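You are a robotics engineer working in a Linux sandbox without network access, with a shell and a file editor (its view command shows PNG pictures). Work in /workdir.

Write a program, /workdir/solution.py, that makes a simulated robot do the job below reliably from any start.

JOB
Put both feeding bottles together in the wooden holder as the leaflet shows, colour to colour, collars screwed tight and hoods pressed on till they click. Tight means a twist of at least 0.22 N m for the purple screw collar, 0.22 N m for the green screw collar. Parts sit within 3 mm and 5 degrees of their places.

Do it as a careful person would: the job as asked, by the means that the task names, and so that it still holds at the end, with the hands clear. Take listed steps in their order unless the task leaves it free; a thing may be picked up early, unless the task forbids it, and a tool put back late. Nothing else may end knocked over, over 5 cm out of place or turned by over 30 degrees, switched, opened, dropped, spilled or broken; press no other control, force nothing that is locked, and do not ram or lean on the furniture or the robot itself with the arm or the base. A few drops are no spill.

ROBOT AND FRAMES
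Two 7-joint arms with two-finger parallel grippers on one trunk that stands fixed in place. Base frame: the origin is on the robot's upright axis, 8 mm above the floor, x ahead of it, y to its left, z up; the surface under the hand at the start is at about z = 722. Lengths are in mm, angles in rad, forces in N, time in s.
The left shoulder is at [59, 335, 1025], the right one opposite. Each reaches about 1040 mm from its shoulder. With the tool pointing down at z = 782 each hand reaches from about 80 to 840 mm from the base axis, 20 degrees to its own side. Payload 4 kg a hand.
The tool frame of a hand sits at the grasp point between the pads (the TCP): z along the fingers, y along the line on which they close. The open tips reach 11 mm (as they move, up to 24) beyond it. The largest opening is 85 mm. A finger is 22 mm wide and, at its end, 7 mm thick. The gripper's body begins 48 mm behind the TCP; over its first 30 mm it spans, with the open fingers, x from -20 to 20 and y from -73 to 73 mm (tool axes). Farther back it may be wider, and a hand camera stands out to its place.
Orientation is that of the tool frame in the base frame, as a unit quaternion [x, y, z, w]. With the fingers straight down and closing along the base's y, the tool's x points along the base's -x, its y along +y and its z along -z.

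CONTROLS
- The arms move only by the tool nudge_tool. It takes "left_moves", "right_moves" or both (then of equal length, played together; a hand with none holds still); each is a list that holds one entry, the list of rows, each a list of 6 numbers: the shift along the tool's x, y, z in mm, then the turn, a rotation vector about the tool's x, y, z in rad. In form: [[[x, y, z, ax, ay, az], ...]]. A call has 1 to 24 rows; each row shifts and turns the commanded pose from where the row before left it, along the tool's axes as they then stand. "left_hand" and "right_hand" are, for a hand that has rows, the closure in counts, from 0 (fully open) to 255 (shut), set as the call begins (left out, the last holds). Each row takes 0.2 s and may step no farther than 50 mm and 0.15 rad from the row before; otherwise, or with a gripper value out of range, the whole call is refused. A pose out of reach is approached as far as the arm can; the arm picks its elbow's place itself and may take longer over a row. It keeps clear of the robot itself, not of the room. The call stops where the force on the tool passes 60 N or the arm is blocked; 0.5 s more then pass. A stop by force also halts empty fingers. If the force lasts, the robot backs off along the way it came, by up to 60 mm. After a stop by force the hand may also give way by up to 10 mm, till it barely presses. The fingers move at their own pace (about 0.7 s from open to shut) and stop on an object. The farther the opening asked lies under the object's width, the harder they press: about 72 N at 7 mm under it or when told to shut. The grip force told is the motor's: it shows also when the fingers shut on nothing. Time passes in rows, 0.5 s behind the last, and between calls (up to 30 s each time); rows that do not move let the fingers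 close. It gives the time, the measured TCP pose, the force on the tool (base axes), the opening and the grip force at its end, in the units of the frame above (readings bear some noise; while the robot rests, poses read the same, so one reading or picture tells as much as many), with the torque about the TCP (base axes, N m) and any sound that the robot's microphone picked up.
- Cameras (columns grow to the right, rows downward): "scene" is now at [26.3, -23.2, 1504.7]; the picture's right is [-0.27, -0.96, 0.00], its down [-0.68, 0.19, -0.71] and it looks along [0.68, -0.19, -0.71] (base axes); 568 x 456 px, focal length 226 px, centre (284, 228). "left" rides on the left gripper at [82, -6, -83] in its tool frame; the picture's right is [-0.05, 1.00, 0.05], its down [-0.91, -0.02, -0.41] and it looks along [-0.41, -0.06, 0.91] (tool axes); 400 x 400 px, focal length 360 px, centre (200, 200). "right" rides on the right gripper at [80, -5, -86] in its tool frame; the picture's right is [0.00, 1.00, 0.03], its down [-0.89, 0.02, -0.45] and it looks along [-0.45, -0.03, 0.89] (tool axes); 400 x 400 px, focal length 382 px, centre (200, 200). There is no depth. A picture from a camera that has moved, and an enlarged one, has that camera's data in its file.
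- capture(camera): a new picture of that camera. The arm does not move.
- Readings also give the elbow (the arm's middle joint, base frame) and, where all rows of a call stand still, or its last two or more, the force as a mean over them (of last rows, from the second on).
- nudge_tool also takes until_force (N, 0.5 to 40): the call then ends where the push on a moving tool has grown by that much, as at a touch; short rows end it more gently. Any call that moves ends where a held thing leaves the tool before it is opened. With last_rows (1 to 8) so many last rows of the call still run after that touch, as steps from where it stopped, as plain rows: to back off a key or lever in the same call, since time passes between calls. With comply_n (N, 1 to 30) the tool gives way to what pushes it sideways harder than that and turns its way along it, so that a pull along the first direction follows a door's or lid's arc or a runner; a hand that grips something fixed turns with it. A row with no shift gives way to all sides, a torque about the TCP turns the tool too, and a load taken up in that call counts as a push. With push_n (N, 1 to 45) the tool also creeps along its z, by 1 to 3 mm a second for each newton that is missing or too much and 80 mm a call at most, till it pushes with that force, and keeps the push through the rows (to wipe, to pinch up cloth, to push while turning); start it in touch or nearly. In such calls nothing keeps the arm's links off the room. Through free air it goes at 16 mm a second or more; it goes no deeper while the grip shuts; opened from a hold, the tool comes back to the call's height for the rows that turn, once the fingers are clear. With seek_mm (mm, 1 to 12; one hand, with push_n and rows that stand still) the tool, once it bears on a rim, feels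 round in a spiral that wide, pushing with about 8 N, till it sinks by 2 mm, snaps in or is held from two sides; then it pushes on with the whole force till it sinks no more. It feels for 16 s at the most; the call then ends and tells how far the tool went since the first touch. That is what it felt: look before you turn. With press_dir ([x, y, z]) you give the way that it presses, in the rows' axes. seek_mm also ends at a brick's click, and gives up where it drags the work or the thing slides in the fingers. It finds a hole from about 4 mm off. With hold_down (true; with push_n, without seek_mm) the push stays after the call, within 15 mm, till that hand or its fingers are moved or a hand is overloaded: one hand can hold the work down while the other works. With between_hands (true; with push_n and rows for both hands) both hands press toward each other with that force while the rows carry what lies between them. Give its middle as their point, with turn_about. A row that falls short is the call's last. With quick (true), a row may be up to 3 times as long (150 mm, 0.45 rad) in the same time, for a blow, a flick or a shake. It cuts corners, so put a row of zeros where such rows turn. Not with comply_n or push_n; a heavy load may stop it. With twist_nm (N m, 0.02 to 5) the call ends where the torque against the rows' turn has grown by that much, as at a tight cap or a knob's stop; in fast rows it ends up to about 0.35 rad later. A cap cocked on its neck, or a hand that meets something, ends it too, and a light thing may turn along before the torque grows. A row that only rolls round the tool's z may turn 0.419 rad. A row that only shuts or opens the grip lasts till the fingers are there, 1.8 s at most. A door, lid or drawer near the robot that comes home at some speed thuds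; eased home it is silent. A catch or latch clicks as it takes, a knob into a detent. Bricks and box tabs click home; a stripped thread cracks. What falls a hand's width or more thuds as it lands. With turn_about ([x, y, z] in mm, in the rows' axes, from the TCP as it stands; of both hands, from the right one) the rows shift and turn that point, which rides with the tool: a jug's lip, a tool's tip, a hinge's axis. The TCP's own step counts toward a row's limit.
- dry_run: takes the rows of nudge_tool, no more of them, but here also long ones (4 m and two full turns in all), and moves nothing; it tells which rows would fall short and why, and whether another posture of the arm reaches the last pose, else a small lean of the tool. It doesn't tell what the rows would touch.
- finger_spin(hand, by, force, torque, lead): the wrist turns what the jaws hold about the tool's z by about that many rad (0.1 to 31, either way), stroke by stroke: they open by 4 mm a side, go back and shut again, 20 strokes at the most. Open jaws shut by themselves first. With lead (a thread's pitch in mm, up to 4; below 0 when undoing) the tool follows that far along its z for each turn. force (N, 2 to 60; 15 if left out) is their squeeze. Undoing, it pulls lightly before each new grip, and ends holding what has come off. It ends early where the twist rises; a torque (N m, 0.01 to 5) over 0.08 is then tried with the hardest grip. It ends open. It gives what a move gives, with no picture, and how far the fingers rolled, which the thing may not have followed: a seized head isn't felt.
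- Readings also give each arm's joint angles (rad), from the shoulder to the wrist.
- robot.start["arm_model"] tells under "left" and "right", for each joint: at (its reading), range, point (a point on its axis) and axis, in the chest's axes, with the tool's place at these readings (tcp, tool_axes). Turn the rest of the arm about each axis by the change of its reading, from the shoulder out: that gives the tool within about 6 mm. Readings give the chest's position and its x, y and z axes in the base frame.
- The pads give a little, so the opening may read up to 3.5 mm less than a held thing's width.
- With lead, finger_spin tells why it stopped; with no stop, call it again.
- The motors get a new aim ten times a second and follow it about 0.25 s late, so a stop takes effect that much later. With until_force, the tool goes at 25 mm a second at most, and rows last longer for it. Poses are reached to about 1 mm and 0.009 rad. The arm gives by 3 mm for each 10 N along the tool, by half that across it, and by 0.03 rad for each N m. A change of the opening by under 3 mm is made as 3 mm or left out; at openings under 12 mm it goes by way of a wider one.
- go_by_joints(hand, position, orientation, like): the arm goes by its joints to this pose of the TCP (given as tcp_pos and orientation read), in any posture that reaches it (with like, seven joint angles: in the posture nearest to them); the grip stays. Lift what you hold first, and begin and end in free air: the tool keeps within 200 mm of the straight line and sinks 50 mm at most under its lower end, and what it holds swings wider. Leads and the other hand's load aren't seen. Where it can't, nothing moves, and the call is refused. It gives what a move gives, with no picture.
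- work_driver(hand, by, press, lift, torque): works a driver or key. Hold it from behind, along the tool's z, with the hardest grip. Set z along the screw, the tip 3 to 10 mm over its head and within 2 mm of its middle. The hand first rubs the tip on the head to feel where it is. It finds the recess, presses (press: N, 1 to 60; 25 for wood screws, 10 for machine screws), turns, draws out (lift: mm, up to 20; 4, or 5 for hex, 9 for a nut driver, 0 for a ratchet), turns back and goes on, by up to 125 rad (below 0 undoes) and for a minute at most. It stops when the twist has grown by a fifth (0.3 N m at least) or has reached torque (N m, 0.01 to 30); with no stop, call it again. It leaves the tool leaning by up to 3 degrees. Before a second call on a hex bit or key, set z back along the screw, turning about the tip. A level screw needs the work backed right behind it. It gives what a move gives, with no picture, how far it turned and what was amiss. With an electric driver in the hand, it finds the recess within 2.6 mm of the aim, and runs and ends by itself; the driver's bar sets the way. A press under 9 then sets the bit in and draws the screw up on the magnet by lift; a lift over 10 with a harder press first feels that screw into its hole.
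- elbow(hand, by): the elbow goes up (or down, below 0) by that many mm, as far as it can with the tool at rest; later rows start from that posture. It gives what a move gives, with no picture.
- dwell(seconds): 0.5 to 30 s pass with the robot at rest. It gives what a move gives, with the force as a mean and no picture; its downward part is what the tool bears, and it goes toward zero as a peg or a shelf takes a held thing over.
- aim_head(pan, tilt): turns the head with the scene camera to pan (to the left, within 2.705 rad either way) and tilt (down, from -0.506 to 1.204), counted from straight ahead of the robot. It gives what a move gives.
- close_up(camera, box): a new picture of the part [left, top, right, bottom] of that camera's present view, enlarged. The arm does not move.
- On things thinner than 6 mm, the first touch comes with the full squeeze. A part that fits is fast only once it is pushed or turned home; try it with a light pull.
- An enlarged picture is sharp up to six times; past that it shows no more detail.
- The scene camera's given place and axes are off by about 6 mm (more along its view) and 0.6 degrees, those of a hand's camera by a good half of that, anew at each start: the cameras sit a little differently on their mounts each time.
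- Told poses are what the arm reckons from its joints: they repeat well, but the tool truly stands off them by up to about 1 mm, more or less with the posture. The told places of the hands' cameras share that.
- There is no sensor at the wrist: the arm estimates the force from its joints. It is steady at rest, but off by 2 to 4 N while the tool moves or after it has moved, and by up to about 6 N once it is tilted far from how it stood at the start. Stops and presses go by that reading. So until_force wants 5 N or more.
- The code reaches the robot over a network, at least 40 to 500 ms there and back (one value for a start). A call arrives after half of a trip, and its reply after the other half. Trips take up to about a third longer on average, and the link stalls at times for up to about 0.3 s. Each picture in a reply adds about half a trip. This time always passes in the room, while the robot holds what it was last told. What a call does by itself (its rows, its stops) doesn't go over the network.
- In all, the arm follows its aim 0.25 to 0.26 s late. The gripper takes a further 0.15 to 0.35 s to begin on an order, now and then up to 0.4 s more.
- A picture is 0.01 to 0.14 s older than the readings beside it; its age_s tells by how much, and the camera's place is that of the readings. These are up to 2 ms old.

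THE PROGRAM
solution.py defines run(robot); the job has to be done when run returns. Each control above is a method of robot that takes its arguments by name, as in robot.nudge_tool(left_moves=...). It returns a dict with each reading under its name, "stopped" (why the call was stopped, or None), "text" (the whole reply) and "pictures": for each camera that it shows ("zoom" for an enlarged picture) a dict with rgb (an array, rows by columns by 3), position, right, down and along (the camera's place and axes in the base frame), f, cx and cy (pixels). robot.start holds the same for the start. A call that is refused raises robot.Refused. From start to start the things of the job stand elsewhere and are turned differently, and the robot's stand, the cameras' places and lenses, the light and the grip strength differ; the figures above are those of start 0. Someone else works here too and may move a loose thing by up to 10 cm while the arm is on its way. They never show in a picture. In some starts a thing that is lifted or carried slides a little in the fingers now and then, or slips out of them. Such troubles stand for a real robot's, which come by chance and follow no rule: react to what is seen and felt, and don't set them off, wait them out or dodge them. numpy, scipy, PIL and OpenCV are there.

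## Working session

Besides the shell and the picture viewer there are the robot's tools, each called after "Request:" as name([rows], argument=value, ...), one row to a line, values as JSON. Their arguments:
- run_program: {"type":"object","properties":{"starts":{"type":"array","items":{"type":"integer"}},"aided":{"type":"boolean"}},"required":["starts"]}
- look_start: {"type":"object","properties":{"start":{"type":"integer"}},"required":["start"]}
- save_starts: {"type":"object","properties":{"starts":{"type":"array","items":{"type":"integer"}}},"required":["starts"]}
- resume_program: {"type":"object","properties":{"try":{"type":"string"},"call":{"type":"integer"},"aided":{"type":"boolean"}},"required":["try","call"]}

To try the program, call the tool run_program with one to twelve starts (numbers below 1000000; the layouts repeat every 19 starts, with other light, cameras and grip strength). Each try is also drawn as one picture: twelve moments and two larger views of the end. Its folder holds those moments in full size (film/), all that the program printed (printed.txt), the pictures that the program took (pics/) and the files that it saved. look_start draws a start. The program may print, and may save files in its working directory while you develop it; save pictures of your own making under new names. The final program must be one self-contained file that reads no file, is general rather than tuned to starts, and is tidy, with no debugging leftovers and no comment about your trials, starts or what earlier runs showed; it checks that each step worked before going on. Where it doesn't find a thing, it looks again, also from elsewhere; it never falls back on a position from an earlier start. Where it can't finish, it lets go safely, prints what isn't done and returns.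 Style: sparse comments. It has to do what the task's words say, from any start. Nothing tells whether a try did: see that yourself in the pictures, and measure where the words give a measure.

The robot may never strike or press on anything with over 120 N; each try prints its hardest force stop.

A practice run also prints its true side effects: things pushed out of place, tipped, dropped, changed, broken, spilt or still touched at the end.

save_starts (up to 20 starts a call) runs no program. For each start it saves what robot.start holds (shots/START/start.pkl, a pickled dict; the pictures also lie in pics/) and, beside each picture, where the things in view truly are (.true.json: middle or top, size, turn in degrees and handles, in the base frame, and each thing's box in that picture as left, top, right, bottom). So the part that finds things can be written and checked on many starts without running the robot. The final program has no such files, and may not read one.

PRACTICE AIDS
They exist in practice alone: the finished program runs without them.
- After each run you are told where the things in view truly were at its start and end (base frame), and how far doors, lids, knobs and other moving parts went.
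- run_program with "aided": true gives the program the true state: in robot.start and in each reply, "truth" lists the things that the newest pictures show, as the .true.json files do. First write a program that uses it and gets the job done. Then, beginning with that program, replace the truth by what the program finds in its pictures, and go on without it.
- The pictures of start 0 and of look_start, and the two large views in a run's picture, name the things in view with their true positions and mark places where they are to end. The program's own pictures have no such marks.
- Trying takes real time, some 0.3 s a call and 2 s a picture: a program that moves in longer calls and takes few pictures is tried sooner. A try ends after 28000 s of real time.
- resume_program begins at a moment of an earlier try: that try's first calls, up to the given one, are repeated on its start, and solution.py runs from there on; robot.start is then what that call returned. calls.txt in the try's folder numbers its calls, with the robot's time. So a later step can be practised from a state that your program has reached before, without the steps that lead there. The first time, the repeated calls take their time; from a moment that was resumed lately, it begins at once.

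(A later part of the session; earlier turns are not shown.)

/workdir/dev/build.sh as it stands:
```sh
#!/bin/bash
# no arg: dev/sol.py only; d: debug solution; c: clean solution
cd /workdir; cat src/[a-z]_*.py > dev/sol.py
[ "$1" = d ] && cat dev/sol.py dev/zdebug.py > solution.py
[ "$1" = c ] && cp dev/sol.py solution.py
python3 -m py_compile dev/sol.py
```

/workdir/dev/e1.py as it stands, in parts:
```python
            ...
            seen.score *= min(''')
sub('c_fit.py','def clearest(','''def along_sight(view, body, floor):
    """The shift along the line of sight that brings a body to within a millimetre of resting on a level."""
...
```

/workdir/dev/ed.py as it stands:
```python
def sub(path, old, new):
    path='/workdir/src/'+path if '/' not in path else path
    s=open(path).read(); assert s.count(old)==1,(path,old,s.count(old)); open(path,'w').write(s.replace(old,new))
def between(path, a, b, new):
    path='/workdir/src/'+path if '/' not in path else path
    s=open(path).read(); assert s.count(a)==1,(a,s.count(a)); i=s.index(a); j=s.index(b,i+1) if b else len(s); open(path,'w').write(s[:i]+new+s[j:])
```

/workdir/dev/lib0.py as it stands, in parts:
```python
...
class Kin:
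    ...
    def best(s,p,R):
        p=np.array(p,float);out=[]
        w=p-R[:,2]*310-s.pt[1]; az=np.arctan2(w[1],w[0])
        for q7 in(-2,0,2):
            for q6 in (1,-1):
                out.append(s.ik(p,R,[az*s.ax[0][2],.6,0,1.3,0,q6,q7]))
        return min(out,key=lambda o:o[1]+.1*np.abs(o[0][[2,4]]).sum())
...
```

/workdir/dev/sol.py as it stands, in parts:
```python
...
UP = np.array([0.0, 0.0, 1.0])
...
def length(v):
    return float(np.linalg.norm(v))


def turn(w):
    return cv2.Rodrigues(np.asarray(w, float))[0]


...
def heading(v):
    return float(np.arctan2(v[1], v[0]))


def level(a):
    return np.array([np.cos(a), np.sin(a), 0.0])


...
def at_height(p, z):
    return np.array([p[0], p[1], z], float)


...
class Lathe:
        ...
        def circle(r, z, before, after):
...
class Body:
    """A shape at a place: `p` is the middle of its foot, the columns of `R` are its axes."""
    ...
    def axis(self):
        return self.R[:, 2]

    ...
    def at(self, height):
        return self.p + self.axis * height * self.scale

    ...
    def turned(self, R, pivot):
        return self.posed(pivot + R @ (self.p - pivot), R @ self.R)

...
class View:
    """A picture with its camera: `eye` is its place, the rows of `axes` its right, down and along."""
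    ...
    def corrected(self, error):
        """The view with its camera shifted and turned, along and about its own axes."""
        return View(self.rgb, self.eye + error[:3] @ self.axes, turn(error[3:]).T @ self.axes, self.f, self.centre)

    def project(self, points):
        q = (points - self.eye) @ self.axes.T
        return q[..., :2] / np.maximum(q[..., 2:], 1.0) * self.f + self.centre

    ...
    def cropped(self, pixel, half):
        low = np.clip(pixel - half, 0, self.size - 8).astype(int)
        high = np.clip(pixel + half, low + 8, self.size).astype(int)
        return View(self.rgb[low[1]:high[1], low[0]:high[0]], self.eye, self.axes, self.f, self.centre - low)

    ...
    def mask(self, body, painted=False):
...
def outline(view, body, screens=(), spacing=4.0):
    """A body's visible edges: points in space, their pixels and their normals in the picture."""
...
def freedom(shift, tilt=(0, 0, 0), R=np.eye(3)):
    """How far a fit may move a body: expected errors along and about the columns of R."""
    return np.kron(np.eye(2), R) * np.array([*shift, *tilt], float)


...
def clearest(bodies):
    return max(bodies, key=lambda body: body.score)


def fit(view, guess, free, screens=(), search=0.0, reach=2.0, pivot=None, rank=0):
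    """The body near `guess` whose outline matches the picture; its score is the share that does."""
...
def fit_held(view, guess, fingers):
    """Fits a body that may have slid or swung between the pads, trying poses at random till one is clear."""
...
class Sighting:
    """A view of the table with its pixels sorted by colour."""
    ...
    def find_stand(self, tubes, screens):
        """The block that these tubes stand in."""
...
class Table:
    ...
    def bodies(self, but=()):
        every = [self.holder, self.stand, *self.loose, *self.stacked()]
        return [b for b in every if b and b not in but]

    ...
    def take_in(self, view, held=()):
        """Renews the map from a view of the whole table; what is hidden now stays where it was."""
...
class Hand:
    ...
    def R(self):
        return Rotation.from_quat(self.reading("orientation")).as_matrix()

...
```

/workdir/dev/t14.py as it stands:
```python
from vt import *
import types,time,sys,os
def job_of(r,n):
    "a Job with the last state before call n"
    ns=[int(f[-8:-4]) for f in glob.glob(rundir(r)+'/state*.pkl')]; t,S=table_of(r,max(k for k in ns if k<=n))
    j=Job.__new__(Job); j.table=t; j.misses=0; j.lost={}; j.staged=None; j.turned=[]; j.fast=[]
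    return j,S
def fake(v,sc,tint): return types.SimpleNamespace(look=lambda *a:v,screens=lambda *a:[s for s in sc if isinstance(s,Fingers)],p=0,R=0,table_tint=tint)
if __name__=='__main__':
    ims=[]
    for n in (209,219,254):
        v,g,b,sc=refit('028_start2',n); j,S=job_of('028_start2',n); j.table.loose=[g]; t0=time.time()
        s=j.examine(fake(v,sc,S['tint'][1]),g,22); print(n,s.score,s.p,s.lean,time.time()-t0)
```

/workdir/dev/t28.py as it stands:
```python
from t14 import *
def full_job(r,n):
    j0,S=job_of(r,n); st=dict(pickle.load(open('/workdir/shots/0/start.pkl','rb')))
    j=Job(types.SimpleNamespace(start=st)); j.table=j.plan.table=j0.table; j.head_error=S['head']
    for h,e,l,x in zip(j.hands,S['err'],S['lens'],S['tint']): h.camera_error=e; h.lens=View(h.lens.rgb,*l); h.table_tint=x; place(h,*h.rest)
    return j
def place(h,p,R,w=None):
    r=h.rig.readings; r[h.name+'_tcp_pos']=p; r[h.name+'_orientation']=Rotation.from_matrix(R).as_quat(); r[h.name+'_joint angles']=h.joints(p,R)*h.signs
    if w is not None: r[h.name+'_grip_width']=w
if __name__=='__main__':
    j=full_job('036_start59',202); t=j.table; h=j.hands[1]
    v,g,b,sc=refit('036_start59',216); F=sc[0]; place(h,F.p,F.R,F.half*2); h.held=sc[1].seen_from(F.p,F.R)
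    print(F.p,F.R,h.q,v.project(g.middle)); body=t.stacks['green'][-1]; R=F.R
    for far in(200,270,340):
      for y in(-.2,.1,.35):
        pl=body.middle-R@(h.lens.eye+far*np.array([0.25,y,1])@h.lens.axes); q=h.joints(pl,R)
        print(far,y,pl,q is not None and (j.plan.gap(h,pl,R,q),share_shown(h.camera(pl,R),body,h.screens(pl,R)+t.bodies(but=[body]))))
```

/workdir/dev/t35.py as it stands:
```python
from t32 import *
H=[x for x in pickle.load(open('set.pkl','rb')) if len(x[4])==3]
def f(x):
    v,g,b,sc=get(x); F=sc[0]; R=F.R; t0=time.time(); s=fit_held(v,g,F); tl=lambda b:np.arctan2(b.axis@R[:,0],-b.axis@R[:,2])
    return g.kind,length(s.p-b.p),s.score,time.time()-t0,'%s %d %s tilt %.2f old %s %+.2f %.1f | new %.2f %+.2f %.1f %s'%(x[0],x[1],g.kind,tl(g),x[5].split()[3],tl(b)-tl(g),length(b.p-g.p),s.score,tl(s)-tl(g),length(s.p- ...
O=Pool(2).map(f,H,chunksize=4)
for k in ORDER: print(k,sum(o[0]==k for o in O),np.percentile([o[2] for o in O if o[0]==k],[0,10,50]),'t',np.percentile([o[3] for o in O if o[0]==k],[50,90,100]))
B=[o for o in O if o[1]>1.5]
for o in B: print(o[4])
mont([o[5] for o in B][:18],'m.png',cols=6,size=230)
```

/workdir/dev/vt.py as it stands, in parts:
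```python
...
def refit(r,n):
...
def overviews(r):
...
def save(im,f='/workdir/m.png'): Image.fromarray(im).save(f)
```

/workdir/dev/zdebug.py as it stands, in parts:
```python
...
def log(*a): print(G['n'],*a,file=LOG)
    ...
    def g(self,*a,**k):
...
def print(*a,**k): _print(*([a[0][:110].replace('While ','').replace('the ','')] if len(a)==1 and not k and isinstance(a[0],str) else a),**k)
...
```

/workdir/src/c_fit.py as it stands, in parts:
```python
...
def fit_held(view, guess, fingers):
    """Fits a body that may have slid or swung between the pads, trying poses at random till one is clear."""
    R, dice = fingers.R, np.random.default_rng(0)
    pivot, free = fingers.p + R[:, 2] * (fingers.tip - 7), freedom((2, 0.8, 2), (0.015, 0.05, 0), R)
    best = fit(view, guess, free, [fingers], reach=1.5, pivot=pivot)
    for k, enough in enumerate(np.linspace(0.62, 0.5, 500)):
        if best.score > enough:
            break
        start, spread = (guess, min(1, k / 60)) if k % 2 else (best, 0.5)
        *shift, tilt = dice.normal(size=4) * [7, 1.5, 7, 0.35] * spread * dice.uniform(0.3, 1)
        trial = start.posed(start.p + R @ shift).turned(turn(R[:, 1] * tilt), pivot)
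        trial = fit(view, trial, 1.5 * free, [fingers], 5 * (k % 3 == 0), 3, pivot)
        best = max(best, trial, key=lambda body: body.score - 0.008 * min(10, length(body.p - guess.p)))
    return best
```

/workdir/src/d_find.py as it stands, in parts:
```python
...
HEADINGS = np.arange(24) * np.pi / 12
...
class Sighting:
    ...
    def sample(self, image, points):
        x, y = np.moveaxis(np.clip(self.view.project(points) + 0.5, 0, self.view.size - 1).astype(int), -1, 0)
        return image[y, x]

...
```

```bash
cd /workdir/dev; cat > t42.py <<'E'
from t28 import *
import glob,re
from multiprocessing import Pool
H=[]
for lg in sorted(glob.glob('../runs/0[34]*/log.txt')):
    r=lg.split('/')[2]; L=open(lg).read().splitlines()
    for a,l in zip(L,L[1:]):
        if ' fit tube' in l and ' fit insert' in a and 'ERR (' in l and int(l.split()[0])==int(a.split()[0])+1:
            e=[float(x) for x in re.findall(r'-?\d+\.?\d*',l.split('ERR')[1])][:3]
            if length(np.array(e))<15: H.append((r,int(l.split()[0]),np.array(e)))
def f(x):
    try: v,g,b,sc=refit(x[0],x[1])
    except Exception: return None
    F=sc[0]; R=F.R; true=b.middle-x[2]; tl=lambda b:np.arctan2(b.axis@R[:,0],-b.axis@R[:,2]); d=np.cross(R[:,1],b.axis)
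    s=fit_held(v,g,F)
    pivot, free = F.p + R[:, 2] * (F.tip - 7), freedom((2, 0.8, 2), (0.015, 0.05, 0), R)
    T=[fit(v,s.turned(turn(R[:,1]*a),pivot),free,[F],reach=r,pivot=pivot) for a in (-.15,-.1,-.05,0,.05,.1,.15) for r in(.6,)]
    m=clearest(T)
    return '%s %d tilt %.2f guess %+.1f now %+.1f (%.2f) multi %+.1f (%.2f) '%(x[0][:3]+x[0][9:],x[1],tl(g),(g.middle-true)@d,(s.middle-true)@d,s.score,(m.middle-true)@d,m.score)+(' '.join('%+.1f:%.2f'%((t.middle-true)@d,t.score) for t in T) if tl(g)>1.25 else '')
for o in Pool(2).map(f,H):
    if o: print(o)
E
python3 t42.py | cut -c1-170
```

```text
0306 252 tilt 0.30 guess +1.2 now +1.2 (0.91) multi +1.1 (0.91) 
0326 211 tilt 0.31 guess +1.3 now +0.8 (0.85) multi +0.8 (0.85) 
0335 225 tilt 0.16 guess -0.0 now +0.1 (0.87) multi +0.1 (0.87) 
0335 255 tilt 0.45 guess -0.4 now -0.6 (0.90) multi -0.6 (0.90) 
0336 341 tilt 0.31 guess +1.5 now +0.7 (0.89) multi +0.7 (0.89) 
0336 395 tilt -0.70 guess +0.1 now +1.3 (0.69) multi +5.3 (0.76) 
03538 148 tilt 0.45 guess -0.3 now +0.0 (0.83) multi +0.1 (0.83) 
03538 178 tilt 0.45 guess +0.1 now +0.0 (0.84) multi +0.0 (0.84) 
03539 167 tilt 1.20 guess -1.0 now -0.7 (0.88) multi -0.8 (0.88) 
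03539 195 tilt 0.45 guess -0.8 now -0.1 (0.77) multi -0.1 (0.77) 
03541 138 tilt 0.44 guess +0.8 now +1.1 (0.92) multi +1.1 (0.92) 
03541 166 tilt 0.30 guess +0.5 now +0.4 (0.91) multi +0.4 (0.91) 
03542 147 tilt 0.45 guess -0.2 now -0.5 (0.90) multi -0.5 (0.91) 
03542 174 tilt 0.15 guess +0.6 now -0.1 (0.80) multi -0.1 (0.80) 
03543 150 tilt 0.15 guess -0.0 now +0.2 (0.85) multi +0.2 (0.85) 
03543 180 tilt 0.45 guess +0.9 now +0.6 (0.89) multi +0.6 (0.89) 
03545 148 tilt 0.29 guess -0.0 now -0.5 (0.88) multi -0.5 (0.88) 
03545 197 tilt 0.45 guess -1.5 now -0.9 (0.89) multi -0.9 (0.89) 
03559 196 tilt 1.40 guess -1.5 now -1.1 (0.80) multi -1.0 (0.81) -0.3:0.78 -0.6:0.79 -0.8:0.79 -1.0:0.81 -1.2:0.80 -1.4:0.80 -5.1:0.70
03559 227 tilt 1.40 guess +1.9 now +0.5 (0.82) multi +0.8 (0.83) +1.0:0.83 +0.8:0.83 +0.7:0.83 +0.5:0.82 -1.8:0.66 -2.6:0.67 -7.3:0.29
03563 179 tilt 0.30 guess -0.4 now -0.6 (0.85) multi -0.6 (0.85) 
03563 204 tilt 0.00 guess +0.3 now +0.1 (0.72) multi +0.2 (0.72) 
03639 169 tilt 1.20 guess -0.1 now -0.6 (0.85) multi -0.6 (0.86) 
03639 194 tilt 0.45 guess -0.1 now -0.3 (0.85) multi -0.3 (0.85) 
03643 149 tilt 0.15 guess +0.5 now +0.4 (0.85) multi +0.4 (0.85) 
03643 177 tilt 0.45 guess +1.6 now +1.0 (0.90) multi +1.0 (0.90) 
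03663 148 tilt 0.30 guess -0.4 now -0.5 (0.85) multi -0.5 (0.85) 
03663 245 tilt 1.19 guess -1.6 now -3.1 (0.84) multi -3.3 (0.85) 
03838 144 tilt 0.45 guess -0.8 now -0.3 (0.80) multi -0.3 (0.81) 
03838 172 tilt 0.45 guess +0.1 now -0.4 (0.83) multi -0.4 (0.83) 
03841 140 tilt 0.45 guess +0.2 now +0.8 (0.87) multi +0.8 (0.87) 
03841 165 tilt 0.31 guess +1.9 now +0.5 (0.91) multi +0.5 (0.91) 
03842 158 tilt 0.45 guess -0.6 now -0.6 (0.92) multi -0.6 (0.92) 
03842 187 tilt 0.15 guess +0.1 now -0.2 (0.79) multi -0.3 (0.79) 
03845 157 tilt 0.31 guess +0.3 now +0.1 (0.86) multi +0.1 (0.87) 
03845 205 tilt 0.45 guess -0.4 now -0.2 (0.89) multi -0.2 (0.89) 
03859 184 tilt 1.40 guess -2.7 now -1.9 (0.84) multi -1.8 (0.85) -1.3:0.84 -1.5:0.84 -1.8:0.85 -2.0:0.84 -2.1:0.83 -2.3:0.83 -9.3:0.50
03859 214 tilt 1.41 guess +1.9 now +3.5 (0.82) multi +3.4 (0.83) +5.0:0.81 +4.4:0.81 +3.9:0.83 +3.4:0.83 +1.8:0.80 +1.5:0.81 +1.2:0.80
03860 237 tilt 0.45 guess +1.4 now +0.9 (0.89) multi +0.9 (0.89) 
03860 265 tilt 0.30 guess +1.9 now +1.0 (0.83) multi +0.9 (0.83) 
04235 162 tilt 0.45 guess -0.1 now -0.3 (0.90) multi -0.3 (0.90) 
04236 197 tilt 0.31 guess +0.4 now -0.2 (0.82) multi -0.2 (0.82) 
04236 223 tilt 0.30 guess -0.3 now -0.0 (0.80) multi +0.0 (0.79) 
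04255 196 tilt 0.30 guess +0.1 now +0.2 (0.87) multi +0.2 (0.87) 
04255 221 tilt 0.30 guess +0.1 now +0.2 (0.88) multi +0.2 (0.88) 
04278 184 tilt 1.40 guess -0.6 now -2.2 (0.62) multi -1.2 (0.77) -0.7:0.73 -0.9:0.76 -1.0:0.77 -1.2:0.77 -1.4:0.77 -4.5:0.60 -9.9:0.41
04278 196 tilt 1.37 guess -4.0 now -4.0 (0.70) multi +0.6 (0.82) +1.1:0.80 +0.8:0.82 +0.6:0.82 -4.3:0.72 -4.3:0.71 -4.7:0.65 -12.5:0.39
04278 210 tilt 1.38 guess -6.3 now -4.6 (0.71) multi -0.0 (0.80) +0.5:0.79 +0.3:0.80 -0.0:0.80 -4.5:0.73 -4.9:0.72 -5.1:0.70 -14.1:0.44
04278 224 tilt 1.43 guess -7.1 now -4.1 (0.76) multi +0.0 (0.78) +0.6:0.76 +0.0:0.78 -0.5:0.77 -3.6:0.77 -4.0:0.77 -4.5:0.75 -12.8:0.42
04278 243 tilt 1.50 guess -2.6 now -0.3 (0.80) multi -0.1 (0.80) +1.3:0.79 +1.0:0.80 +0.7:0.80 +0.3:0.80 -0.1:0.80 -2.0:0.76 -3.4:0.74
04278 276 tilt 1.39 guess +0.1 now +0.6 (0.84) multi +0.5 (0.85) +1.1:0.83 +0.9:0.84 +0.8:0.84 +0.7:0.84 +0.5:0.85 +0.4:0.84 +0.3:0.83
```

```bash
cd /workdir/dev; python3 t35.py | cut -c1-130 > /tmp/before.txt; cat > /tmp/e.py <<'E'
from ed import *
sub('c_fit.py','''length(body.p - guess.p)))
    return best
''','''length(body.p - guess.p)))
    swung = clearest(fit(view, best.turned(turn(R[:, 1] * tilt), pivot), free, [fingers], reach=0.6, pivot=pivot)
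                     for tilt in (-0.1, -0.05, 0.05, 0.1))
    return swung if swung.score > best.score + 0.02 else best
''')
E
PYTHONPATH=. python3 /tmp/e.py && ./build.sh;  python3 t35.py | cut -c1-130 > /tmp/after.txt; diff /tmp/before.txt /tmp/after.txt
```

```text
1,6c1,6
< bottle 68 [0.56 0.61 0.67] t [ 0.03  1.92 12.01]
< insert 66 [0.32 0.77 0.82] t [ 0.02  0.03 11.47]
< tube 59 [0.69 0.77 0.85] t [0.02 0.02 0.04]
< teat 59 [0.61 0.67 0.73] t [0.02 0.02 0.51]
< collar 61 [0.63 0.67 0.71] t [0.03 0.04 0.08]
< hood 62 [0.62 0.65 0.76] t [0.02 0.03 0.13]
---
> bottle 68 [0.56 0.61 0.67] t [ 0.11  2.11 11.73]
> insert 66 [0.32 0.77 0.82] t [ 0.08  0.09 11.33]
> tube 59 [0.69 0.77 0.85] t [0.08 0.09 0.11]
> teat 59 [0.61 0.69 0.74] t [0.08 0.09 0.6 ]
> collar 61 [0.63 0.67 0.71] t [0.13 0.14 0.16]
> hood 62 [0.62 0.66 0.77] t [0.08 0.09 0.19]
8a9
> 039_start12 207 teat tilt 0.30 old 0.68 +0.00 0.9 | new 0.72 +0.08 2.8 [ 0.03 -0.01  2.02]
15d15
< 040_start16 138 bottle tilt 2.40 old 0.74 -0.01 2.1 | new 0.67 -0.00 0.6 [-0.31  0.38  1.51]
```

```bash
cd /workdir/dev; cat > /tmp/e.py <<'E'
from ed import *
sub('c_fit.py','''    swung = clearest(fit(view, best.turned(turn(R[:, 1] * tilt), pivot), free, [fingers], reach=0.6, pivot=pivot)
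                     for tilt in (-0.1, -0.05, 0.05, 0.1))
    return swung if swung.score > best.score + 0.02 else best
''','''    swung = [best.turned(turn(R[:, 1] * tilt), pivot) for tilt in (-0.1, -0.05, 0.05, 0.1) if best.kind == "tube"]
    return clearest([best, *(fit(view, trial, free, [fingers], reach=0.6, pivot=pivot) for trial in swung)])
''')
E
PYTHONPATH=. python3 /tmp/e.py && ./build.sh; for f in ../runs/03[89]*/log.txt ../runs/04*/log.txt; do echo -n "$(echo $f | cut -d/ -f3 | sed 's/_start/_/'): "; grep read_overview $f | head -3 | while read l; do echo -n "$(echo "$l" | grep -o 'stand/[^:]*:[0-9.]*' | sed 's/.*://') "; done; echo -n "| "; done; echo; cat ../src/d_find.py
```

```text
038_38: 0.34 0.89 0.89 | 038_41: 0.18 0.88 0.90 | 038_42: 0.73 0.27 0.86 | 038_45: 0.51 0.82 0.86 | 038_59: 0.44 0.84 0.81 | 038_60: 0.28 0.87 0.88 | 039_10: 0.87 0.91 0.93 | 039_11: 0.48 0.87 0.88 | 039_12: 0.58 0.81 0.89 | 039_13: 0.57 0.88 0.87 | 039_8: 0.34 0.89 0.90 | 039_9: 0.34 0.87 0.88 | 040_101: 0.77 0.85 0.87 | 040_14: 0.56 0.93 0.93 | 040_15: 0.38 0.77 0.90 | 040_16: 0.79 0.94 0.94 | 040_17: 0.84 0.93 0.93 | 040_18: 0.50 0.75 0.71 | 041_36: 0.23 0.28 0.30 | 042_35: 0.93 0.92 0.92 | 042_36:    | 042_55: 0.71 0.94 0.94 | 042_78:  0.91 0.90 | 


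# ---------------------------------------------------------------- finding parts

# Log red/green, log blue/green and log brightness, each less that of the leaflet's paper.
TINTS = [("white", 0.02, -0.05, -0.05), ("wood", 0.17, -0.34, -0.36), ("wood", 0.15, -0.46, -0.4),
         ("purple", 0.32, 0.59, -0.6), ("purple", 0.12, 0.33, -0.53), ("blue", -0.56, 0.32, -0.53),
         ("green", -0.74, -0.37, -0.74), ("green", -0.42, -0.2, -0.62)]
SHADES = [("grey", -0.07, 0.06, -0.3), ("dark", -0.04, 0.06, -1.3)]
PAINTS = {"holder": "wood", "teat": "wood", "insert": "white", "tube": "blue"}
# The leans at which a part comes to rest when it has fallen over.
FALLEN = {"bottle": [1.571], "insert": [1.13, 2.2, np.pi], "tube": [1.534], "teat": [1.876],
          "collar": [1.571, np.pi], "hood": [1.571, np.pi]}
HEADINGS = np.arange(24) * np.pi / 12
ASKEW = freedom((5, 5, 5), (0.1, 0.1, 0.1))


def disc(radius):
    return cv2.getStructuringElement(cv2.MORPH_ELLIPSE, (2 * max(1, int(radius)) + 1,) * 2)


def grown(mask, radius):
    return cv2.dilate(mask.astype(np.uint8), disc(radius)) > 0


def opened(mask, radius):
    return cv2.morphologyEx(mask.astype(np.uint8), cv2.MORPH_OPEN, disc(radius)) > 0


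def blobs(mask, least):
    """The pixels (x, y) of each connected patch of at least that area, the largest first."""
    count, labels, stats, _ = cv2.connectedComponentsWithStats(mask.astype(np.uint8))
    large = [k for k in range(1, count) if stats[k, cv2.CC_STAT_AREA] >= least]
    return sorted((np.argwhere(labels == k)[:, ::-1] for k in large), key=len, reverse=True)


def tints(rgb):
    r, g, b = np.log(cv2.GaussianBlur(rgb, (0, 0), 0.8).astype(np.float32) + 8).transpose(2, 0, 1)
    return np.stack([r - g, b - g, (r + g + b) / 3], axis=-1)


def paints(tint, top, hue_only=False):
    """A mask for each paint. `tint` is a picture less the table top's tint, `top` that tint less the paper's."""
    palette = [("table", *top), ("table", *(top - [0, 0, 0.4]))] + TINTS + SHADES * (not hue_only)
    weights = np.float32([1, 1, 0 if hue_only else 0.1])
    nearest = np.argmin([(tint + np.float32(top - t[1:])) ** 2 @ weights for t in palette], axis=0)
    names = np.array([t[0] for t in palette])
    return {name: (names == name)[nearest] for name in set(names)}


def paint_share(view, painted, body, screens):
    """How much of a body's visible paint shows in the right colour."""
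    quads = body.world(body.shape.patches(painted=True))
    facing = np.cross(quads[:, 3] - quads[:, 1], quads[:, 2] - quads[:, 0]).repeat(2, axis=0) / 4
    points = ([[3, 1, 1, 3], [1, 3, 3, 1]] @ quads).reshape(-1, 3) / 8 + 0.3 * unit(facing)
    areas = np.sum(facing * unit(view.eye - points), axis=1) - 0.1 * np.linalg.norm(facing, axis=1)
    seen = (areas > 0) & view.shows(view.project(points))
    for screen in (body, *screens):
        seen &= ~screen.hides(points, view.eye)
    x, y = (view.project(points[seen]) + 0.5).astype(int).T
    return (areas[seen] @ painted[PAINTS.get(body.kind, body.colour)][y, x] + 25) / (areas[seen].sum() + 25)


class Sighting:
    """A view of the table with its pixels sorted by colour."""

    def __init__(self, view, table):
        self.view, self.table = view, table
        tint, bare = tints(view.rgb), table.bare_points()
        self.bare = bare[view.shows(view.project(bare))]
        self.tint = tint - np.median(self.sample(tint, self.bare), axis=0)
        self.painted = paints(self.tint, table.tint)
        self.grain = view.mm_per_pixel(self.bare.mean(axis=0))

    def sample(self, image, points):
        x, y = np.moveaxis(np.clip(self.view.project(points) + 0.5, 0, self.view.size - 1).astype(int), -1, 0)
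        return image[y, x]

    def top_tint(self):
        """The table top's tint less that of the leaflet, which is the largest pale thing on it."""
        tint = self.sample(self.tint, self.bare)
        pale = tint[(tint[:, 0] > 0.06) & (abs(tint[:, 1] + 0.2) < 0.23) & (tint[:, 2] > 0.1)]
        return -np.median(pale, axis=0) if len(pale) > 80 else self.table.tint

    def covered(self, bodies):
        mask = np.zeros(self.tint.shape[:2], bool)
        for body in bodies:
            mask |= self.view.mask(body)
        return mask

    def paint_area(self, body):
        return self.painted[PAINTS.get(body.kind, body.colour)][self.view.mask(body, True)].sum() * self.grain ** 2

    def rim(self):
        """The outline of the table top."""
        top = blobs(opened(self.painted["table"], 8 / self.grain), 1)[0]
        return self.view.on_plane(cv2.convexHull(top.astype(np.int32))[:, 0], self.table.z)[:, :2].astype(np.float32)

    def paper(self):
        """Where the leaflet is, whose pictures look like the parts."""
        table, mask = self.table, np.zeros(self.tint.shape[:2], np.uint8)
        for blob in blobs(opened(self.painted["white"], 2 / self.grain), 4000 / self.grain ** 2):
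            inside = [p for p in blob[::len(blob) // 1500 + 1] if table.inset(self.view.on_plane(p, table.z)) > 40]
            if len(inside) > 2:
                cv2.fillConvexPoly(mask, cv2.convexHull(np.int32(inside)), 1)
        return mask > 0

    def matched(self, evidence, body, pixel, reach):
        """How well a body's colour agrees with the evidence within `reach` mm of a pixel, and the body there."""
        view, z = self.view, body.middle[2]
        body = body.posed(body.p + view.on_plane(pixel, z) - body.middle)
        fine = view.mm_per_pixel(body.middle)
        half = int((1.3 * body.span + 6) / fine)
        blank = np.zeros((2 * half + 1, 2 * half + 1, 3), np.uint8)
        inner = View(blank, view.eye, view.axes, view.f, view.centre - pixel + half).mask(body, painted=True)
        around = grown(inner, 5 / fine) & ~grown(inner, 1)
        pattern = inner / (inner.sum() + 1) - 0.5 * around / (around.sum() + 1)
        reach = int(reach / fine)
        window = cv2.getRectSubPix(evidence, (2 * (half + reach) + 1,) * 2, tuple(map(float, pixel)))
        _, merit, _, where = cv2.minMaxLoc(cv2.matchTemplate(window, pattern.astype(np.float32), cv2.TM_CCORR))
        body = body.posed(body.p + view.on_plane(pixel + where - reach, z) - body.middle)
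        if body.kind == "tube" and body.lean < 0.1:
            # A tube stands only in something, which hides its foot.
            beside = np.array([body.at(30) + 14 * level(a) for a in HEADINGS])
            merit += 0.4 - 0.6 * self.sample(self.painted["table"], beside).mean()
        return merit, body

    def find(self, wanted, known):
        """Bodies of the wanted sorts, the clearest first. The known ones explain what they cover."""
        table, paper, wanted, found = self.table, self.paper(), list(wanted), []
        covered = grown(self.covered(known) | opened(self.painted["blue"], 20 / self.grain), 2 / self.grain)
        for bar, paint in itertools.product((1.5, 1.25, 1.0, 0.85), ("wood", *COLOURS, "blue", "white")):
            painted = self.painted[paint]
            for blob in blobs(opened(painted & ~covered, 1), 90 / self.grain ** 2):
                sorts = {s for s in wanted if PAINTS.get(s[0], s[1]) == paint}
                if not sorts or table.inset(self.view.on_plane(blob.mean(axis=0), table.z + 30)) < -30:
                    continue
                evidence = np.where(covered, 0, np.where(painted, 1, -0.6)).astype(np.float32)
                evidence[[0, -1]] = evidence[:, [0, -1]] = 0
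                reach = 25 + min(np.ptp(blob, axis=0).max() * self.grain / 2, 60)
                trials = [self.matched(evidence, b, blob.mean(axis=0), reach)
                          for s in sorts for b in table.poses(*s, fallen=bar < 1.5)]
                trials = [(merit, b) for merit, b in trials if merit > bar - 0.6 and table.inset(b.middle) > 0
                          and not self.sample(paper, b.top if b.kind == "holder" else b.p)]
                trials.sort(key=lambda t: 0.3 * (t[1].lean > 0.3) - t[0])
                trials = [(merit, fit(self.view, b, sliding(b, 6, 0.5), known + found, search=6, reach=4))
                          for merit, b in trials[:5]]
                merits = [merit + b.score - 0.12 * (b.lean > 0.3) for merit, b in trials]
                if trials and max(merits) > bar:
                    body = trials[np.argmax(merits)][1]
                    wanted.remove(body.sort)
                    found.append(body)
                    covered |= grown(self.view.mask(body), 2 / self.grain)
        return found

    def hints(self, kind, colour):
        """Rough poses of a part that may lie anyhow, also on other things: a list for each patch of its colour."""
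        table, paint = self.table, PAINTS.get(kind, colour)
        part = Body(kind, UP * table.z, table.scale, colour=colour)
        others = table.bodies(but=[table.holder])
        alike = [b for b in others if PAINTS.get(b.kind, b.colour) == paint or (b.kind == "bottle" and not colour)]
        wood = self.painted["wood"] & grown(self.view.mask(table.holder), 4 / self.grain)
        # The holder is a little redder than a teat.
        wood &= wood.any() and self.tint[..., 0] > np.median(self.tint[wood, 0]) - 0.045
        known = wood | self.paper() | grown(self.covered(alike), 2 / self.grain)
        strange = opened(self.painted[paint] & ~known, 1)
        evidence = np.where(strange, 1, np.where(self.covered(others), 0, -0.6)).astype(np.float32)
        evidence[[0, -1]] = evidence[:, [0, -1]] = 0
        poses = [body for lean in HEADINGS[:13] for floor in (0, 36, 125)
                 for body in leaning(part, lean, table.z + floor * table.scale)]
        for blob in [b for b in blobs(strange, 90 / self.grain ** 2) if len(b) < 6000 / self.grain ** 2][:4]:
            trials = sorted((self.matched(evidence, b, blob.mean(axis=0), 30) for b in poses), key=lambda t: -t[0])
            if trials[0][0] > 0.3 and table.inset(trials[0][1].middle) > 0:
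                yield [body for _, body in trials[:40]]

    def follow_holder(self):
        """The holder, sought round its last place; the bottles in it may hide much of it."""
        table, old = self.table, self.table.holder
        evidence = np.float32(self.painted["wood"]) - self.painted["table"] - 2 * np.float32(self.paper())
        trials = [self.matched(evidence, b, self.view.project(old.middle), 130) for b in table.poses(*old.sort, False)]
        options = []
        for merit, body in sorted(trials, key=lambda t: -t[0])[:5]:
            screens = [b.seen_from(old.p, old.R).carried(body.p, body.R) for b in table.stacked()]
            body = fit(self.view, body, sliding(body, 6, 0.5), screens, search=10, reach=4)
            options.append((merit + body.score, body))
        return max(options, key=lambda option: option[0])[1]

    def find_stand(self, tubes, screens):
        """The block that these tubes stand in."""
        table, pitch = self.table, SHAPES["stand"].pitch * self.table.scale
        ways = [heading(tubes[1].p - tubes[0].p)] if len(tubes) > 1 else HEADINGS
        guesses = [Body("stand", at_height(tubes[0].p, table.z) + level(a) * pitch, table.scale, turn(UP * a))
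                   for a in ways]
        return clearest(fit(self.view, g, sliding(g, 1, 0.5), screens, reach=5) for g in guesses)


def leaning(body, lean, floor):
    """A body at one lean to all sides, resting on a level."""
    body = body.posed(body.p, turn([0, lean, 0])).resting(floor)
    return [body.turned(turn(UP * a), body.p) for a in np.linspace(0, 2 * np.pi, int(body.span * np.sin(lean)) + 2)[1:]]


def wobbled(match, bodies):
    """The best fit that is reached by tipping some fitted bodies to and fro."""
    for by, keep in ((0.3, 4), (0.15, 3), (0.07, 2)):
        bodies = sorted(bodies, key=lambda body: body.score)[-keep:]
        tipped = [b.turned(turn(b.R @ level(a) * by), b.middle) for b in bodies for a in HEADINGS[::6]]
        bodies += [match(body, ASKEW, search, 3) for body in tipped + bodies for search in (0, 8)]
    return clearest(bodies)


def sliding(body, across, up):
    """The freedom of a body that rests on something level."""
    spins = isinstance(body.shape, Block) or 0.3 < body.lean < 2.8
    return freedom((across, across, up), (0.004, 0.004, 0.1 * spins))
```

```bash
cd /workdir/dev; grep read_overview ../runs/042_start36/log.txt | head -3 | tail -1 | grep -o 'tube/[^:]*:[0-9.]*'; W=150 ./lg 042_start36 0 230 "fit tube" | head -3; ls ../runs/042_start36 | grep state | head -3; cat > t43.py <<'E'
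from t28 import *
import glob
n=int(sorted(glob.glob('../runs/042_start36/state*'))[1][-8:-4])
j=full_job('042_start36',n); t=j.table; v=overviews('042_start36')[0].corrected(j.head_error)
tubes=[b for b in t.loose if b.kind=='tube']; s=Sighting(v,t).find_stand(tubes,t.bodies())
c=v.cropped(v.project(s.middle),np.array([80,80]))
im=cv2.resize(c.rgb,None,fx=4,fy=4,interpolation=cv2.INTER_CUBIC)
for b in [s,*tubes]:
    for u in outline(c,b,[],2)[1]: cv2.circle(im,(int(u[0]*4+2),int(u[1]*4+2)),1,(255,0,0),-1)
Image.fromarray(im).save('m.png')
E
python3 t43.py
```

```text
tube/[662.2 118.4 742.5]^0.00:0.69
tube/[695.5  73.7 742.5]^0.00:0.41
185 fit tube 0.65 p [663.04 118.46 742.27] moved [0.8 0.07 -0.2 ] lean 0.002 ERR (([0.07, 0.39, 0.76]), 0)
188 fit tube 0.72 p [663.04 117.92 742.39] moved [0. -0.54 0.13] lean 0.001 ERR (([0.05, -0.15, 0.88]), 0)
197 fit tube 0.82 p [636.35 -302.87 900.27] moved [0.56 0.11 -0.14] lean 0.004 ERR (([0.22, 0.29, 0.76]), 0)
state0020.pkl
state0031.pkl
state0080.pkl
```

View /workdir/dev/m.png

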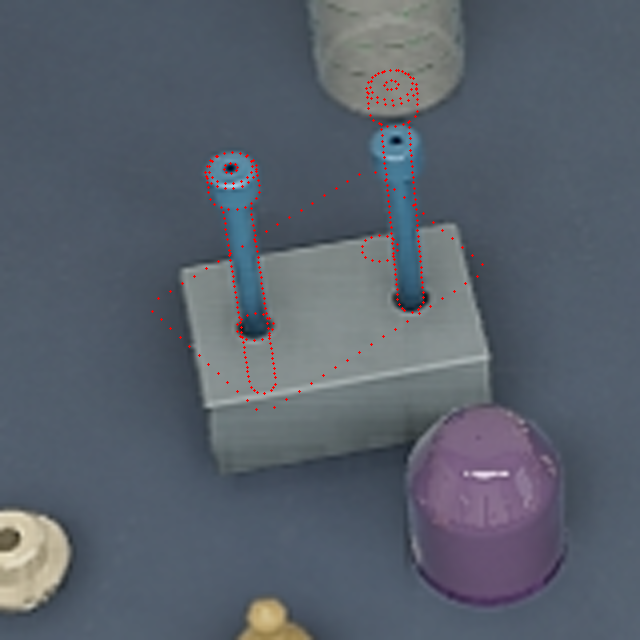

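```bash
cd /workdir/dev; cat t39.py; cat > /tmp/e.py <<'E'
from ed import *
sub('d_find.py','''        inner = View(blank, view.eye, view.axes, view.f, view.centre - pixel + half).mask(body, painted=True)
''','''        patch = View(blank, view.eye, view.axes, view.f, view.centre - pixel + half)
        inner = patch.mask(body, painted=True)
        # A tube stands only in something, which hides its foot.
        sunk = body.kind == "tube" and body.lean < 0.1
        if sunk:
            low, high = patch.project(np.array([body.at(30), body.top]))
            inner &= (np.dstack(np.indices(inner.shape)[::-1]) - low) @ (high - low) > 0
''')
sub('d_find.py','''        if body.kind == "tube" and body.lean < 0.1:
            # A tube stands only in something, which hides its foot.
            beside = np.array([body.at(30) + 14 * level(a) for a in HEADINGS])
            merit += 0.4 - 0.6 * self.sample(self.painted["table"], beside).mean()
''','''        if sunk:
            beside = np.array([body.at(30) + 14 * level(a) for a in HEADINGS])
            merit += 0.15 - 0.7 * self.sample(self.painted["table"], beside).mean()
''')
sub('d_find.py','''        ways = [heading(tubes[1].p - tubes[0].p)] if len(tubes) > 1 else HEADINGS
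        guesses = [Body("stand", at_height(tubes[0].p, table.z) + level(a) * pitch, table.scale, turn(UP * a))
                   for a in ways]
''','''        guesses = [Body("stand", at_height(tube.p, table.z) + level(a) * pitch, table.scale, turn(UP * a))
                   for tube in tubes for a in HEADINGS]
''')
E
cat > t44.py <<'E'
from t28 import *
import glob
from multiprocessing import Pool
def f(r):
    try:
        n=int(sorted(glob.glob('../runs/%s/state*'%r))[1][-8:-4]); j=full_job(r,n)
    except Exception as e: return ''
    t=j.table; old=[b for b in t.loose if b.kind=='tube']; t.loose=[]; t.stand=None
    t.take_in(overviews(r)[0].corrected(j.head_error))
    T=[b for b in t.loose if b.kind=='tube']
    return '%s n%d %s st %s | '%(r[1:3]+r[9:].rjust(4,'_'),len(t.loose),' '.join('%.2f%s'%(b.score,'(%.0f^%.1f)'%(d,b.lean) if (d:=min([99]+[length(b.p-o.p) for o in old]))>2 else '') for b in T),t.stand and '%.2f'%t.stand.score)
R=[x.split('/')[2] for x in sorted(glob.glob('../runs/03[5-9]*/log.txt')+glob.glob('../runs/04*/log.txt'))]
print(''.join(Pool(2).map(f,R)))
E
PYTHONPATH=. python3 /tmp/e.py && ./build.sh; python3 t44.py
```

```text
from t28 import *
from multiprocessing import Pool
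def f(r):
    L=open(rundir(r)+'/log.txt').read().splitlines()
    n=[int(l.split()[0]) for l in L if 'calibrate ->' in l][-1]
    job=full_job(r,n); t=job.table; t.loose=[]; t.holder=t.stand=None
    t.take_in(overviews(r)[0].corrected(job.head_error))
    return r[-7:],len(t.loose),t.missing(t.loose),[(b.kind,round(b.lean,1)) for b in t.loose if b.lean>.1],'%.2f'%t.stand.score if t.stand else None
R=[d.split('/')[-1] for d in sorted(glob.glob('/workdir/runs/03[5689]_*')+glob.glob('/workdir/runs/04[01]_*'))]
O=Pool(2).map(f,R); print([o for o in O if o[1]!=12 or o[3]],len(O),[o[4] for o in O])
35__38 n12 0.65 0.66 st 0.89 | 35__39 n12 0.65 0.65 st 0.91 | 35__41 n12 0.69 0.69 st 0.90 | 35__42 n12 0.61 0.65 st 0.93 | 35__43 n12 0.65 0.65 st 0.85 | 35__45 n12 0.65 0.68 st 0.86 | 35__59 n12 0.64 0.63 st 0.84 | 35__63 n12 0.64 0.65 st 0.83 | 36__39 n12 0.66 0.67 st 0.88 | 36__43 n12 0.67 0.65 st 0.83 | 36__59 n12 0.68 0.66 st 0.84 | 36__63 n12 0.65 0.65 st 0.86 | 37__38 n12 0.65 0.66 st 0.89 | 37__41 n12 0.69 0.69 st 0.92 | 37__42 n12 0.61 0.65 st 0.92 | 37__45 n12 0.66 0.68 st 0.86 | 37__59 n12 0.64 0.63 st 0.84 | 37__60 n12 0.67 0.66 st 0.87 | 38__38 n12 0.66 0.64 st 0.87 | 38__41 n12 0.69 0.69 st 0.90 | 38__42 n12 0.58(25^0.0) 0.67 st 0.93 | 38__45 n12 0.65 0.68 st 0.86 | 38__59 n12 0.68 0.67 st 0.83 | 38__60 n12 0.68 0.63 st 0.89 | 39__10 n11 0.63 0.70 st 0.92 | 39__11 n12 0.67 0.78 st 0.88 | 39__12 n12 0.68 0.67 st 0.90 | 39__13 n12 0.69 0.65 st 0.86 | 39___8 n12 0.69 0.65 st 0.90 | 39___9 n12 0.63 0.59 st 0.89 | 40_101 n12 0.63 0.67 st 0.87 | 40__14 n12 0.61 0.63 st 0.93 | 40__15 n12 0.67 0.68 st 0.89 | 40__16 n12 0.66 0.70 st 0.93 | 40__17 n12 0.68 0.67 st 0.92 | 40__18 n12 0.64(31^0.0) 0.65 st 0.76 | 41__36 n12 0.69 0.70(23^0.0) st 0.94 | 42__35 n12 0.69 0.68 st 0.90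 | 42__36 n12 0.69 0.70(23^0.0) st 0.94 | 42__55 n12 0.72 0.67 st 0.93 | 42__78 n12 0.66 0.70 st 0.90 | 
```

```bash
cd /workdir/dev; for r in 038_start42 040_start18; do W=120 ./lg $r 0 400 "pick .* tube|fit tube" | grep -A1 pick | grep -v "^--"; done; python3 t39.py | cut -c1-300; cat ../src/a_base.py; sed -n 1,59p ../src/c_fit.py
```

```text
126 t=253 pick left tube/[690.2 187.9 742.1]^1.53 0.00 1.90
130 fit tube 0.26 p [738.67 149.24 759.09] moved [48.49 -38.68 17.02] lean 1.650 ERR (([11.55, 44.18, -36.73]), 0)
130 TROUBLE in pick the tube is not where it was seen
140 t=276 pick right tube/[666.4 181.5 743.8]^0.00 0.26 0.45
143 fit tube 0.88 p [668.1 181.46 743.38] moved [1.66 -0.06 -0.45] lean 0.000 ERR (([0.1 , 0.47, -0.08]), 0)
169 t=324 pick left tube/[701.1 147.7 743.8]^0.00 6.02 0.15
173 fit tube 0.84 p [702.26 147.1 743.28] moved [1.19 -0.58 -0.54] lean 0.000 ERR (([0.27, -0.88, -0.18]), 0)
141 t=274 pick left tube/[709.3 315.6 737.9]^0.00 0.00 0.30
144 fit tube 0.88 p [713.74 316.48 737.5 ] moved [4.41 0.91 -0.38] lean 0.000 ERR 
168 t=314 pick left tube/[767.3 370.8 736. ]^1.53 6.28 1.90
171 fit tube 0.04 p [779.99 439.32 769.58] moved [12.68 68.51 33.54] lean 1.843 ERR 
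171 TROUBLE in pick the tube is not where it was seen
181 t=331 pick left tube/[766.9 370.9 736. ]^1.53 6.28 1.90
184 fit tube 0.04 p [821.69 356.08 739.54] moved [54.78 -14.78 3.5 ] lean 1.268 ERR 
184 TROUBLE in pick the tube is not where it was seen
197 fit tube 0.91 p [744.65 358.64 736.44] moved [24.93 12.15 4. ] lean 0.002 ERR 
197 t=359 pick left tube/[744.7 358.6 736.4]^0.00 5.76 0.15
200 fit tube 0.91 p [745.02 358.71 737.53] moved [0.37 0.07 1.09] lean 0.001 ERR 
[('start10', 11, [('insert', None)], [], '0.92')] 31 ['0.89', '0.91', '0.90', '0.93', '0.85', '0.86', '0.84', '0.83', '0.88', '0.83', '0.84', '0.86', '0.87', '0.90', '0.93', '0.86', '0.83', '0.89', '0.92', '0.88', '0.90', '0.86', '0.90', '0.89', '0.87', '0.93', '0.89', '0.93', '0.92', '0.76', '0.94'
"""Assembles two feeding bottles in their wooden holder.

The head camera maps the table. Every part is a solid of revolution, so the hand
cameras measure it by fitting its outline: on the table, in the fingers and in its
seat. Lengths are in mm; shapes are nominal and share one scale that is measured.
"""
import contextlib
import copy
import itertools
from collections import Counter

import cv2
import numpy as np
from scipy import ndimage
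from scipy.optimize import least_squares
from scipy.spatial.distance import cdist
from scipy.spatial.transform import Rotation

UP = np.array([0.0, 0.0, 1.0])
SIDES = {"left": 1, "right": -1}
COLOURS = ("purple", "green")


class Trouble(Exception):
    """A step did not work out."""


class Refusal(Trouble):
    """The robot would not carry out a call."""


# ---------------------------------------------------------------- geometry

def unit(v):
    return v / (np.linalg.norm(v, axis=-1, keepdims=True) + 1e-12)


def length(v):
    return float(np.linalg.norm(v))


def turn(w):
    return cv2.Rodrigues(np.asarray(w, float))[0]


def turn_of(R):
    return Rotation.from_matrix(R).as_rotvec()


def wrap(a):
    return (a + np.pi) % (2 * np.pi) - np.pi


def heading(v):
    return float(np.arctan2(v[1], v[0]))


def level(a):
    return np.array([np.cos(a), np.sin(a), 0.0])


def angle(a, b):
    return float(np.arccos(np.clip(unit(a) @ unit(b), -1, 1)))


def swing(a, b):
    """The shortest rotation that takes direction a to direction b."""
    w = np.cross(a, b)
    if length(w) < 1e-9:
        w = np.cross(a, [0.6, 0.8, 0.01])
    return turn(unit(w) * angle(a, b))


def at_height(p, z):
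    return np.array([p[0], p[1], z], float)


def dots(points):
    """Points as balls (x, y, z, radius) of no size."""
    return np.pad(np.atleast_2d(points), ((0, 0), (0, 1)))


def tool_axes(yaw, tilt=0.0):
    """Fingers down, camera on the side `yaw`, tips leaning to that side by `tilt`."""
    return turn(UP * yaw) @ turn([0, -tilt, 0]) @ np.diag([1.0, -1.0, -1.0])


def tip_reach(opening):
    """How far the finger tips stand beyond the TCP."""
    return float(np.interp(opening, [0, 20, 35, 45, 55, 65, 75, 85], [24.3, 24.1, 23.0, 21.7, 20.0, 17.7, 14.8, 11.2]))


def counts(opening):
    widths, closures = [0, 8.8, 18.5, 35.1, 52.5, 68.4, 85.3], [255, 230, 200, 150, 100, 50, 0]
    return int(round(float(np.interp(opening, widths, closures))))


# ---------------------------------------------------------------- fitting outlines

class View:
    """A picture with its camera: `eye` is its place, the rows of `axes` its right, down and along."""

    def __init__(self, rgb, eye, axes, f, centre):
        self.rgb, self.eye, self.axes, self.f = rgb, eye, axes, f
        self.centre = np.array(centre, float)
        self.size = np.array(rgb.shape[1::-1])
        self._slopes = None

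    @classmethod
    def of(cls, picture):
        u, _, vt = np.linalg.svd([picture["right"], picture["down"], picture["along"]])
        centre = picture["cx"] - 0.5, picture["cy"] - 0.5
        return cls(np.asarray(picture["rgb"]), np.array(picture["position"], float), u @ vt, picture["f"], centre)

    def corrected(self, error):
        """The view with its camera shifted and turned, along and about its own axes."""
        return View(self.rgb, self.eye + error[:3] @ self.axes, turn(error[3:]).T @ self.axes, self.f, self.centre)

    def project(self, points):
        q = (points - self.eye) @ self.axes.T
        return q[..., :2] / np.maximum(q[..., 2:], 1.0) * self.f + self.centre

    def on_plane(self, pixels, z):
        flat = (np.asarray(pixels, float) - self.centre) / self.f
        ray = np.concatenate([flat, np.ones_like(flat[..., :1])], axis=-1) @ self.axes
        return self.eye + ray * (z - self.eye[2]) / np.minimum(ray[..., 2:], -0.02)

    def mm_per_pixel(self, point):
        return max((point - self.eye) @ self.axes[2], 1.0) / self.f

    def shows(self, pixels, margin=3):
        return ((pixels >= margin) & (pixels < self.size - 1 - margin)).all(axis=-1)

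    def shrunk(self, factor):
        if factor > 0.9:
            return self
        rgb = cv2.resize(self.rgb, None, fx=factor, fy=factor, interpolation=cv2.INTER_AREA)
        return View(rgb, self.eye, self.axes, self.f * factor, (self.centre + 0.5) * factor - 0.5)

    def cropped(self, pixel, half):
        low = np.clip(pixel - half, 0, self.size - 8).astype(int)
        high = np.clip(pixel + half, low + 8, self.size).astype(int)
        return View(self.rgb[low[1]:high[1], low[0]:high[0]], self.eye, self.axes, self.f, self.centre - low)

    def contrast(self, pixels, normals):
        """Edge strength across the normals at the pixels (n, m, 2), in units of the grain."""
        if self._slopes is None:
            image = cv2.GaussianBlur(np.log(self.rgb.astype(np.float32) + 25), (0, 0), 0.9)
            grey = image.mean(axis=2, keepdims=True)
            image = grey + 1.8 * (image - grey)
            dx, dy = cv2.Scharr(image, -1, 1, 0) / 32, cv2.Scharr(image, -1, 0, 1) / 32
            grain = np.clip(np.percentile(np.sqrt((dx * dx + dy * dy).sum(axis=2)), 35), 0.005, 0.012)
            self._slopes = dx / grain, dy / grain
        where = np.ascontiguousarray(pixels, np.float32)
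        dx, dy = (cv2.remap(d, where, None, cv2.INTER_LINEAR) for d in self._slopes)
```

```bash
cd /workdir; dev/build.sh d; python3 -c "import ast;ast.parse(open('solution.py').read())"; df -h /workdir | tail -1
```

```text
/dev/vda        252G  5.5G   76G   7% /
```

Request:
run_program(starts=[55,200], aided=true)

```text
start 55: the program ran to its end; ended at 1174 s after 713 calls; force stops 0; side effects: none; picture: runs/043_start55/film.png
truly, at the start (base frame, mm): bottle holder middle [681.0, -406.0, 754.0], turned 111.0 degrees; purple feeding bottle middle [807.0, -468.0, 795.0], turned 156.0 degrees; vent insert middle [594.0, 188.0, 746.0], turned -97.0 degrees; vent tube middle [663.0, 118.0, 790.0], turned 113.0 degrees; latex teat middle [500.0, -205.0, 758.0], turned 38.0 degrees; green feeding bottle middle [808.0, 85.0, 795.0], turned 50.0 degrees; vent insert middle [676.0, -89.0, 746.0], turned -50.0 degrees; vent tube middle [674.0, 71.0, 790.0], turned 71.0 degrees; latex teat middle [550.0, 106.0, 758.0], turned -114.0 degrees; purple screw collar middle [539.0, -445.0, 745.0], turned 161.0 degrees; purple bottle hood middle [604.0, 46.0, 762.0], turned -165.0 degrees; green screw collar middle [659.0, -174.0, 745.0], turned -48.0 degrees; green bottle hood middle [589.0, -551.0, 762.0], turned -108.0 degrees
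truly, at the end (base frame, mm): bottle holder middle [653.0, -373.0, 754.0], turned 85.0 degrees; purple feeding bottle middle [657.0, -324.0, 805.0], turned 164.0 degrees; green feeding bottle middle [649.0, -422.0, 805.0], turned -41.0 degrees; purple screw collar middle [657.0, -324.0, 862.0], turned 138.0 degrees; purple bottle hood middle [657.0, -324.0, 890.0], turned 165.0 degrees; green screw collar middle [649.0, -422.0, 862.0], turned -141.0 degrees; green bottle hood middle [649.0, -422.0, 890.0], turned -89.0 degrees
placing insert of purple bottle: right hand was stopped on its way: stopped (right hand): th
placing insert of purple bottle: insert is not where it was seen
Both bottles are put together.
real 2271 cpu 118

start 200: the program ran to its end; ended at 1208 s after 691 calls; force stops 0; side effects: none; picture: runs/043_start200/film.png
truly, at the start (base frame, mm): bottle holder middle [668.0, -182.0, 747.0], turned 154.0 degrees; purple feeding bottle middle [568.0, -313.0, 789.0], turned -99.0 degrees; vent insert middle [582.0, -474.0, 739.0], turned -118.0 degrees; vent tube middle [701.0, 233.0, 784.0], turned -43.0 degrees; latex teat middle [739.0, -447.0, 752.0], turned -102.0 degrees; green feeding bottle middle [828.0, -235.0, 789.0], turned 159.0 degrees; vent insert middle [624.0, -368.0, 739.0], turned -4.0 degrees; vent tube middle [678.0, 189.0, 784.0], turned -55.0 degrees; latex teat middle [731.0, 109.0, 752.0], turned -13.0 degrees; purple screw collar middle [609.0, -61.0, 738.0], turned 44.0 degrees; purple bottle hood middle [780.0, -19.0, 756.0], turned 68.0 degrees; green screw collar middle [774.0, 247.0, 738.0], turned -12.0 degrees; green bottle hood middle [602.0, -552.0, 756.0], turned -142.0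 degrees
truly, at the end (base frame, mm): bottle holder middle [668.0, -182.0, 747.0], turned 154.0 degrees; purple feeding bottle middle [624.0, -160.0, 799.0], turned -86.0 degrees; vent tube middle [624.0, -161.0, 832.0], turned -76.0 degrees; green feeding bottle middle [714.0, -204.0, 799.0], turned -172.0 degrees; vent tube middle [714.0, -204.0, 832.0], turned -88.0 degrees; latex teat middle [623.0, -161.0, 885.0], turned -50.0 degrees; purple screw collar middle [624.0, -160.0, 858.0], turned 106.0 degrees; purple bottle hood middle [624.0, -160.0, 887.0], turned 56.0 degrees; green screw collar middle [714.0, -204.0, 858.0], turned 49.0 degrees; green bottle hood middle [714.0, -204.0, 887.0], turned -116.0 degrees
placing teat of green bottle: teat did not come up with hand
placing teat of purple bottle: teat did not come up with hand
Both bottles are put together.
real 2414 cpu 70
```

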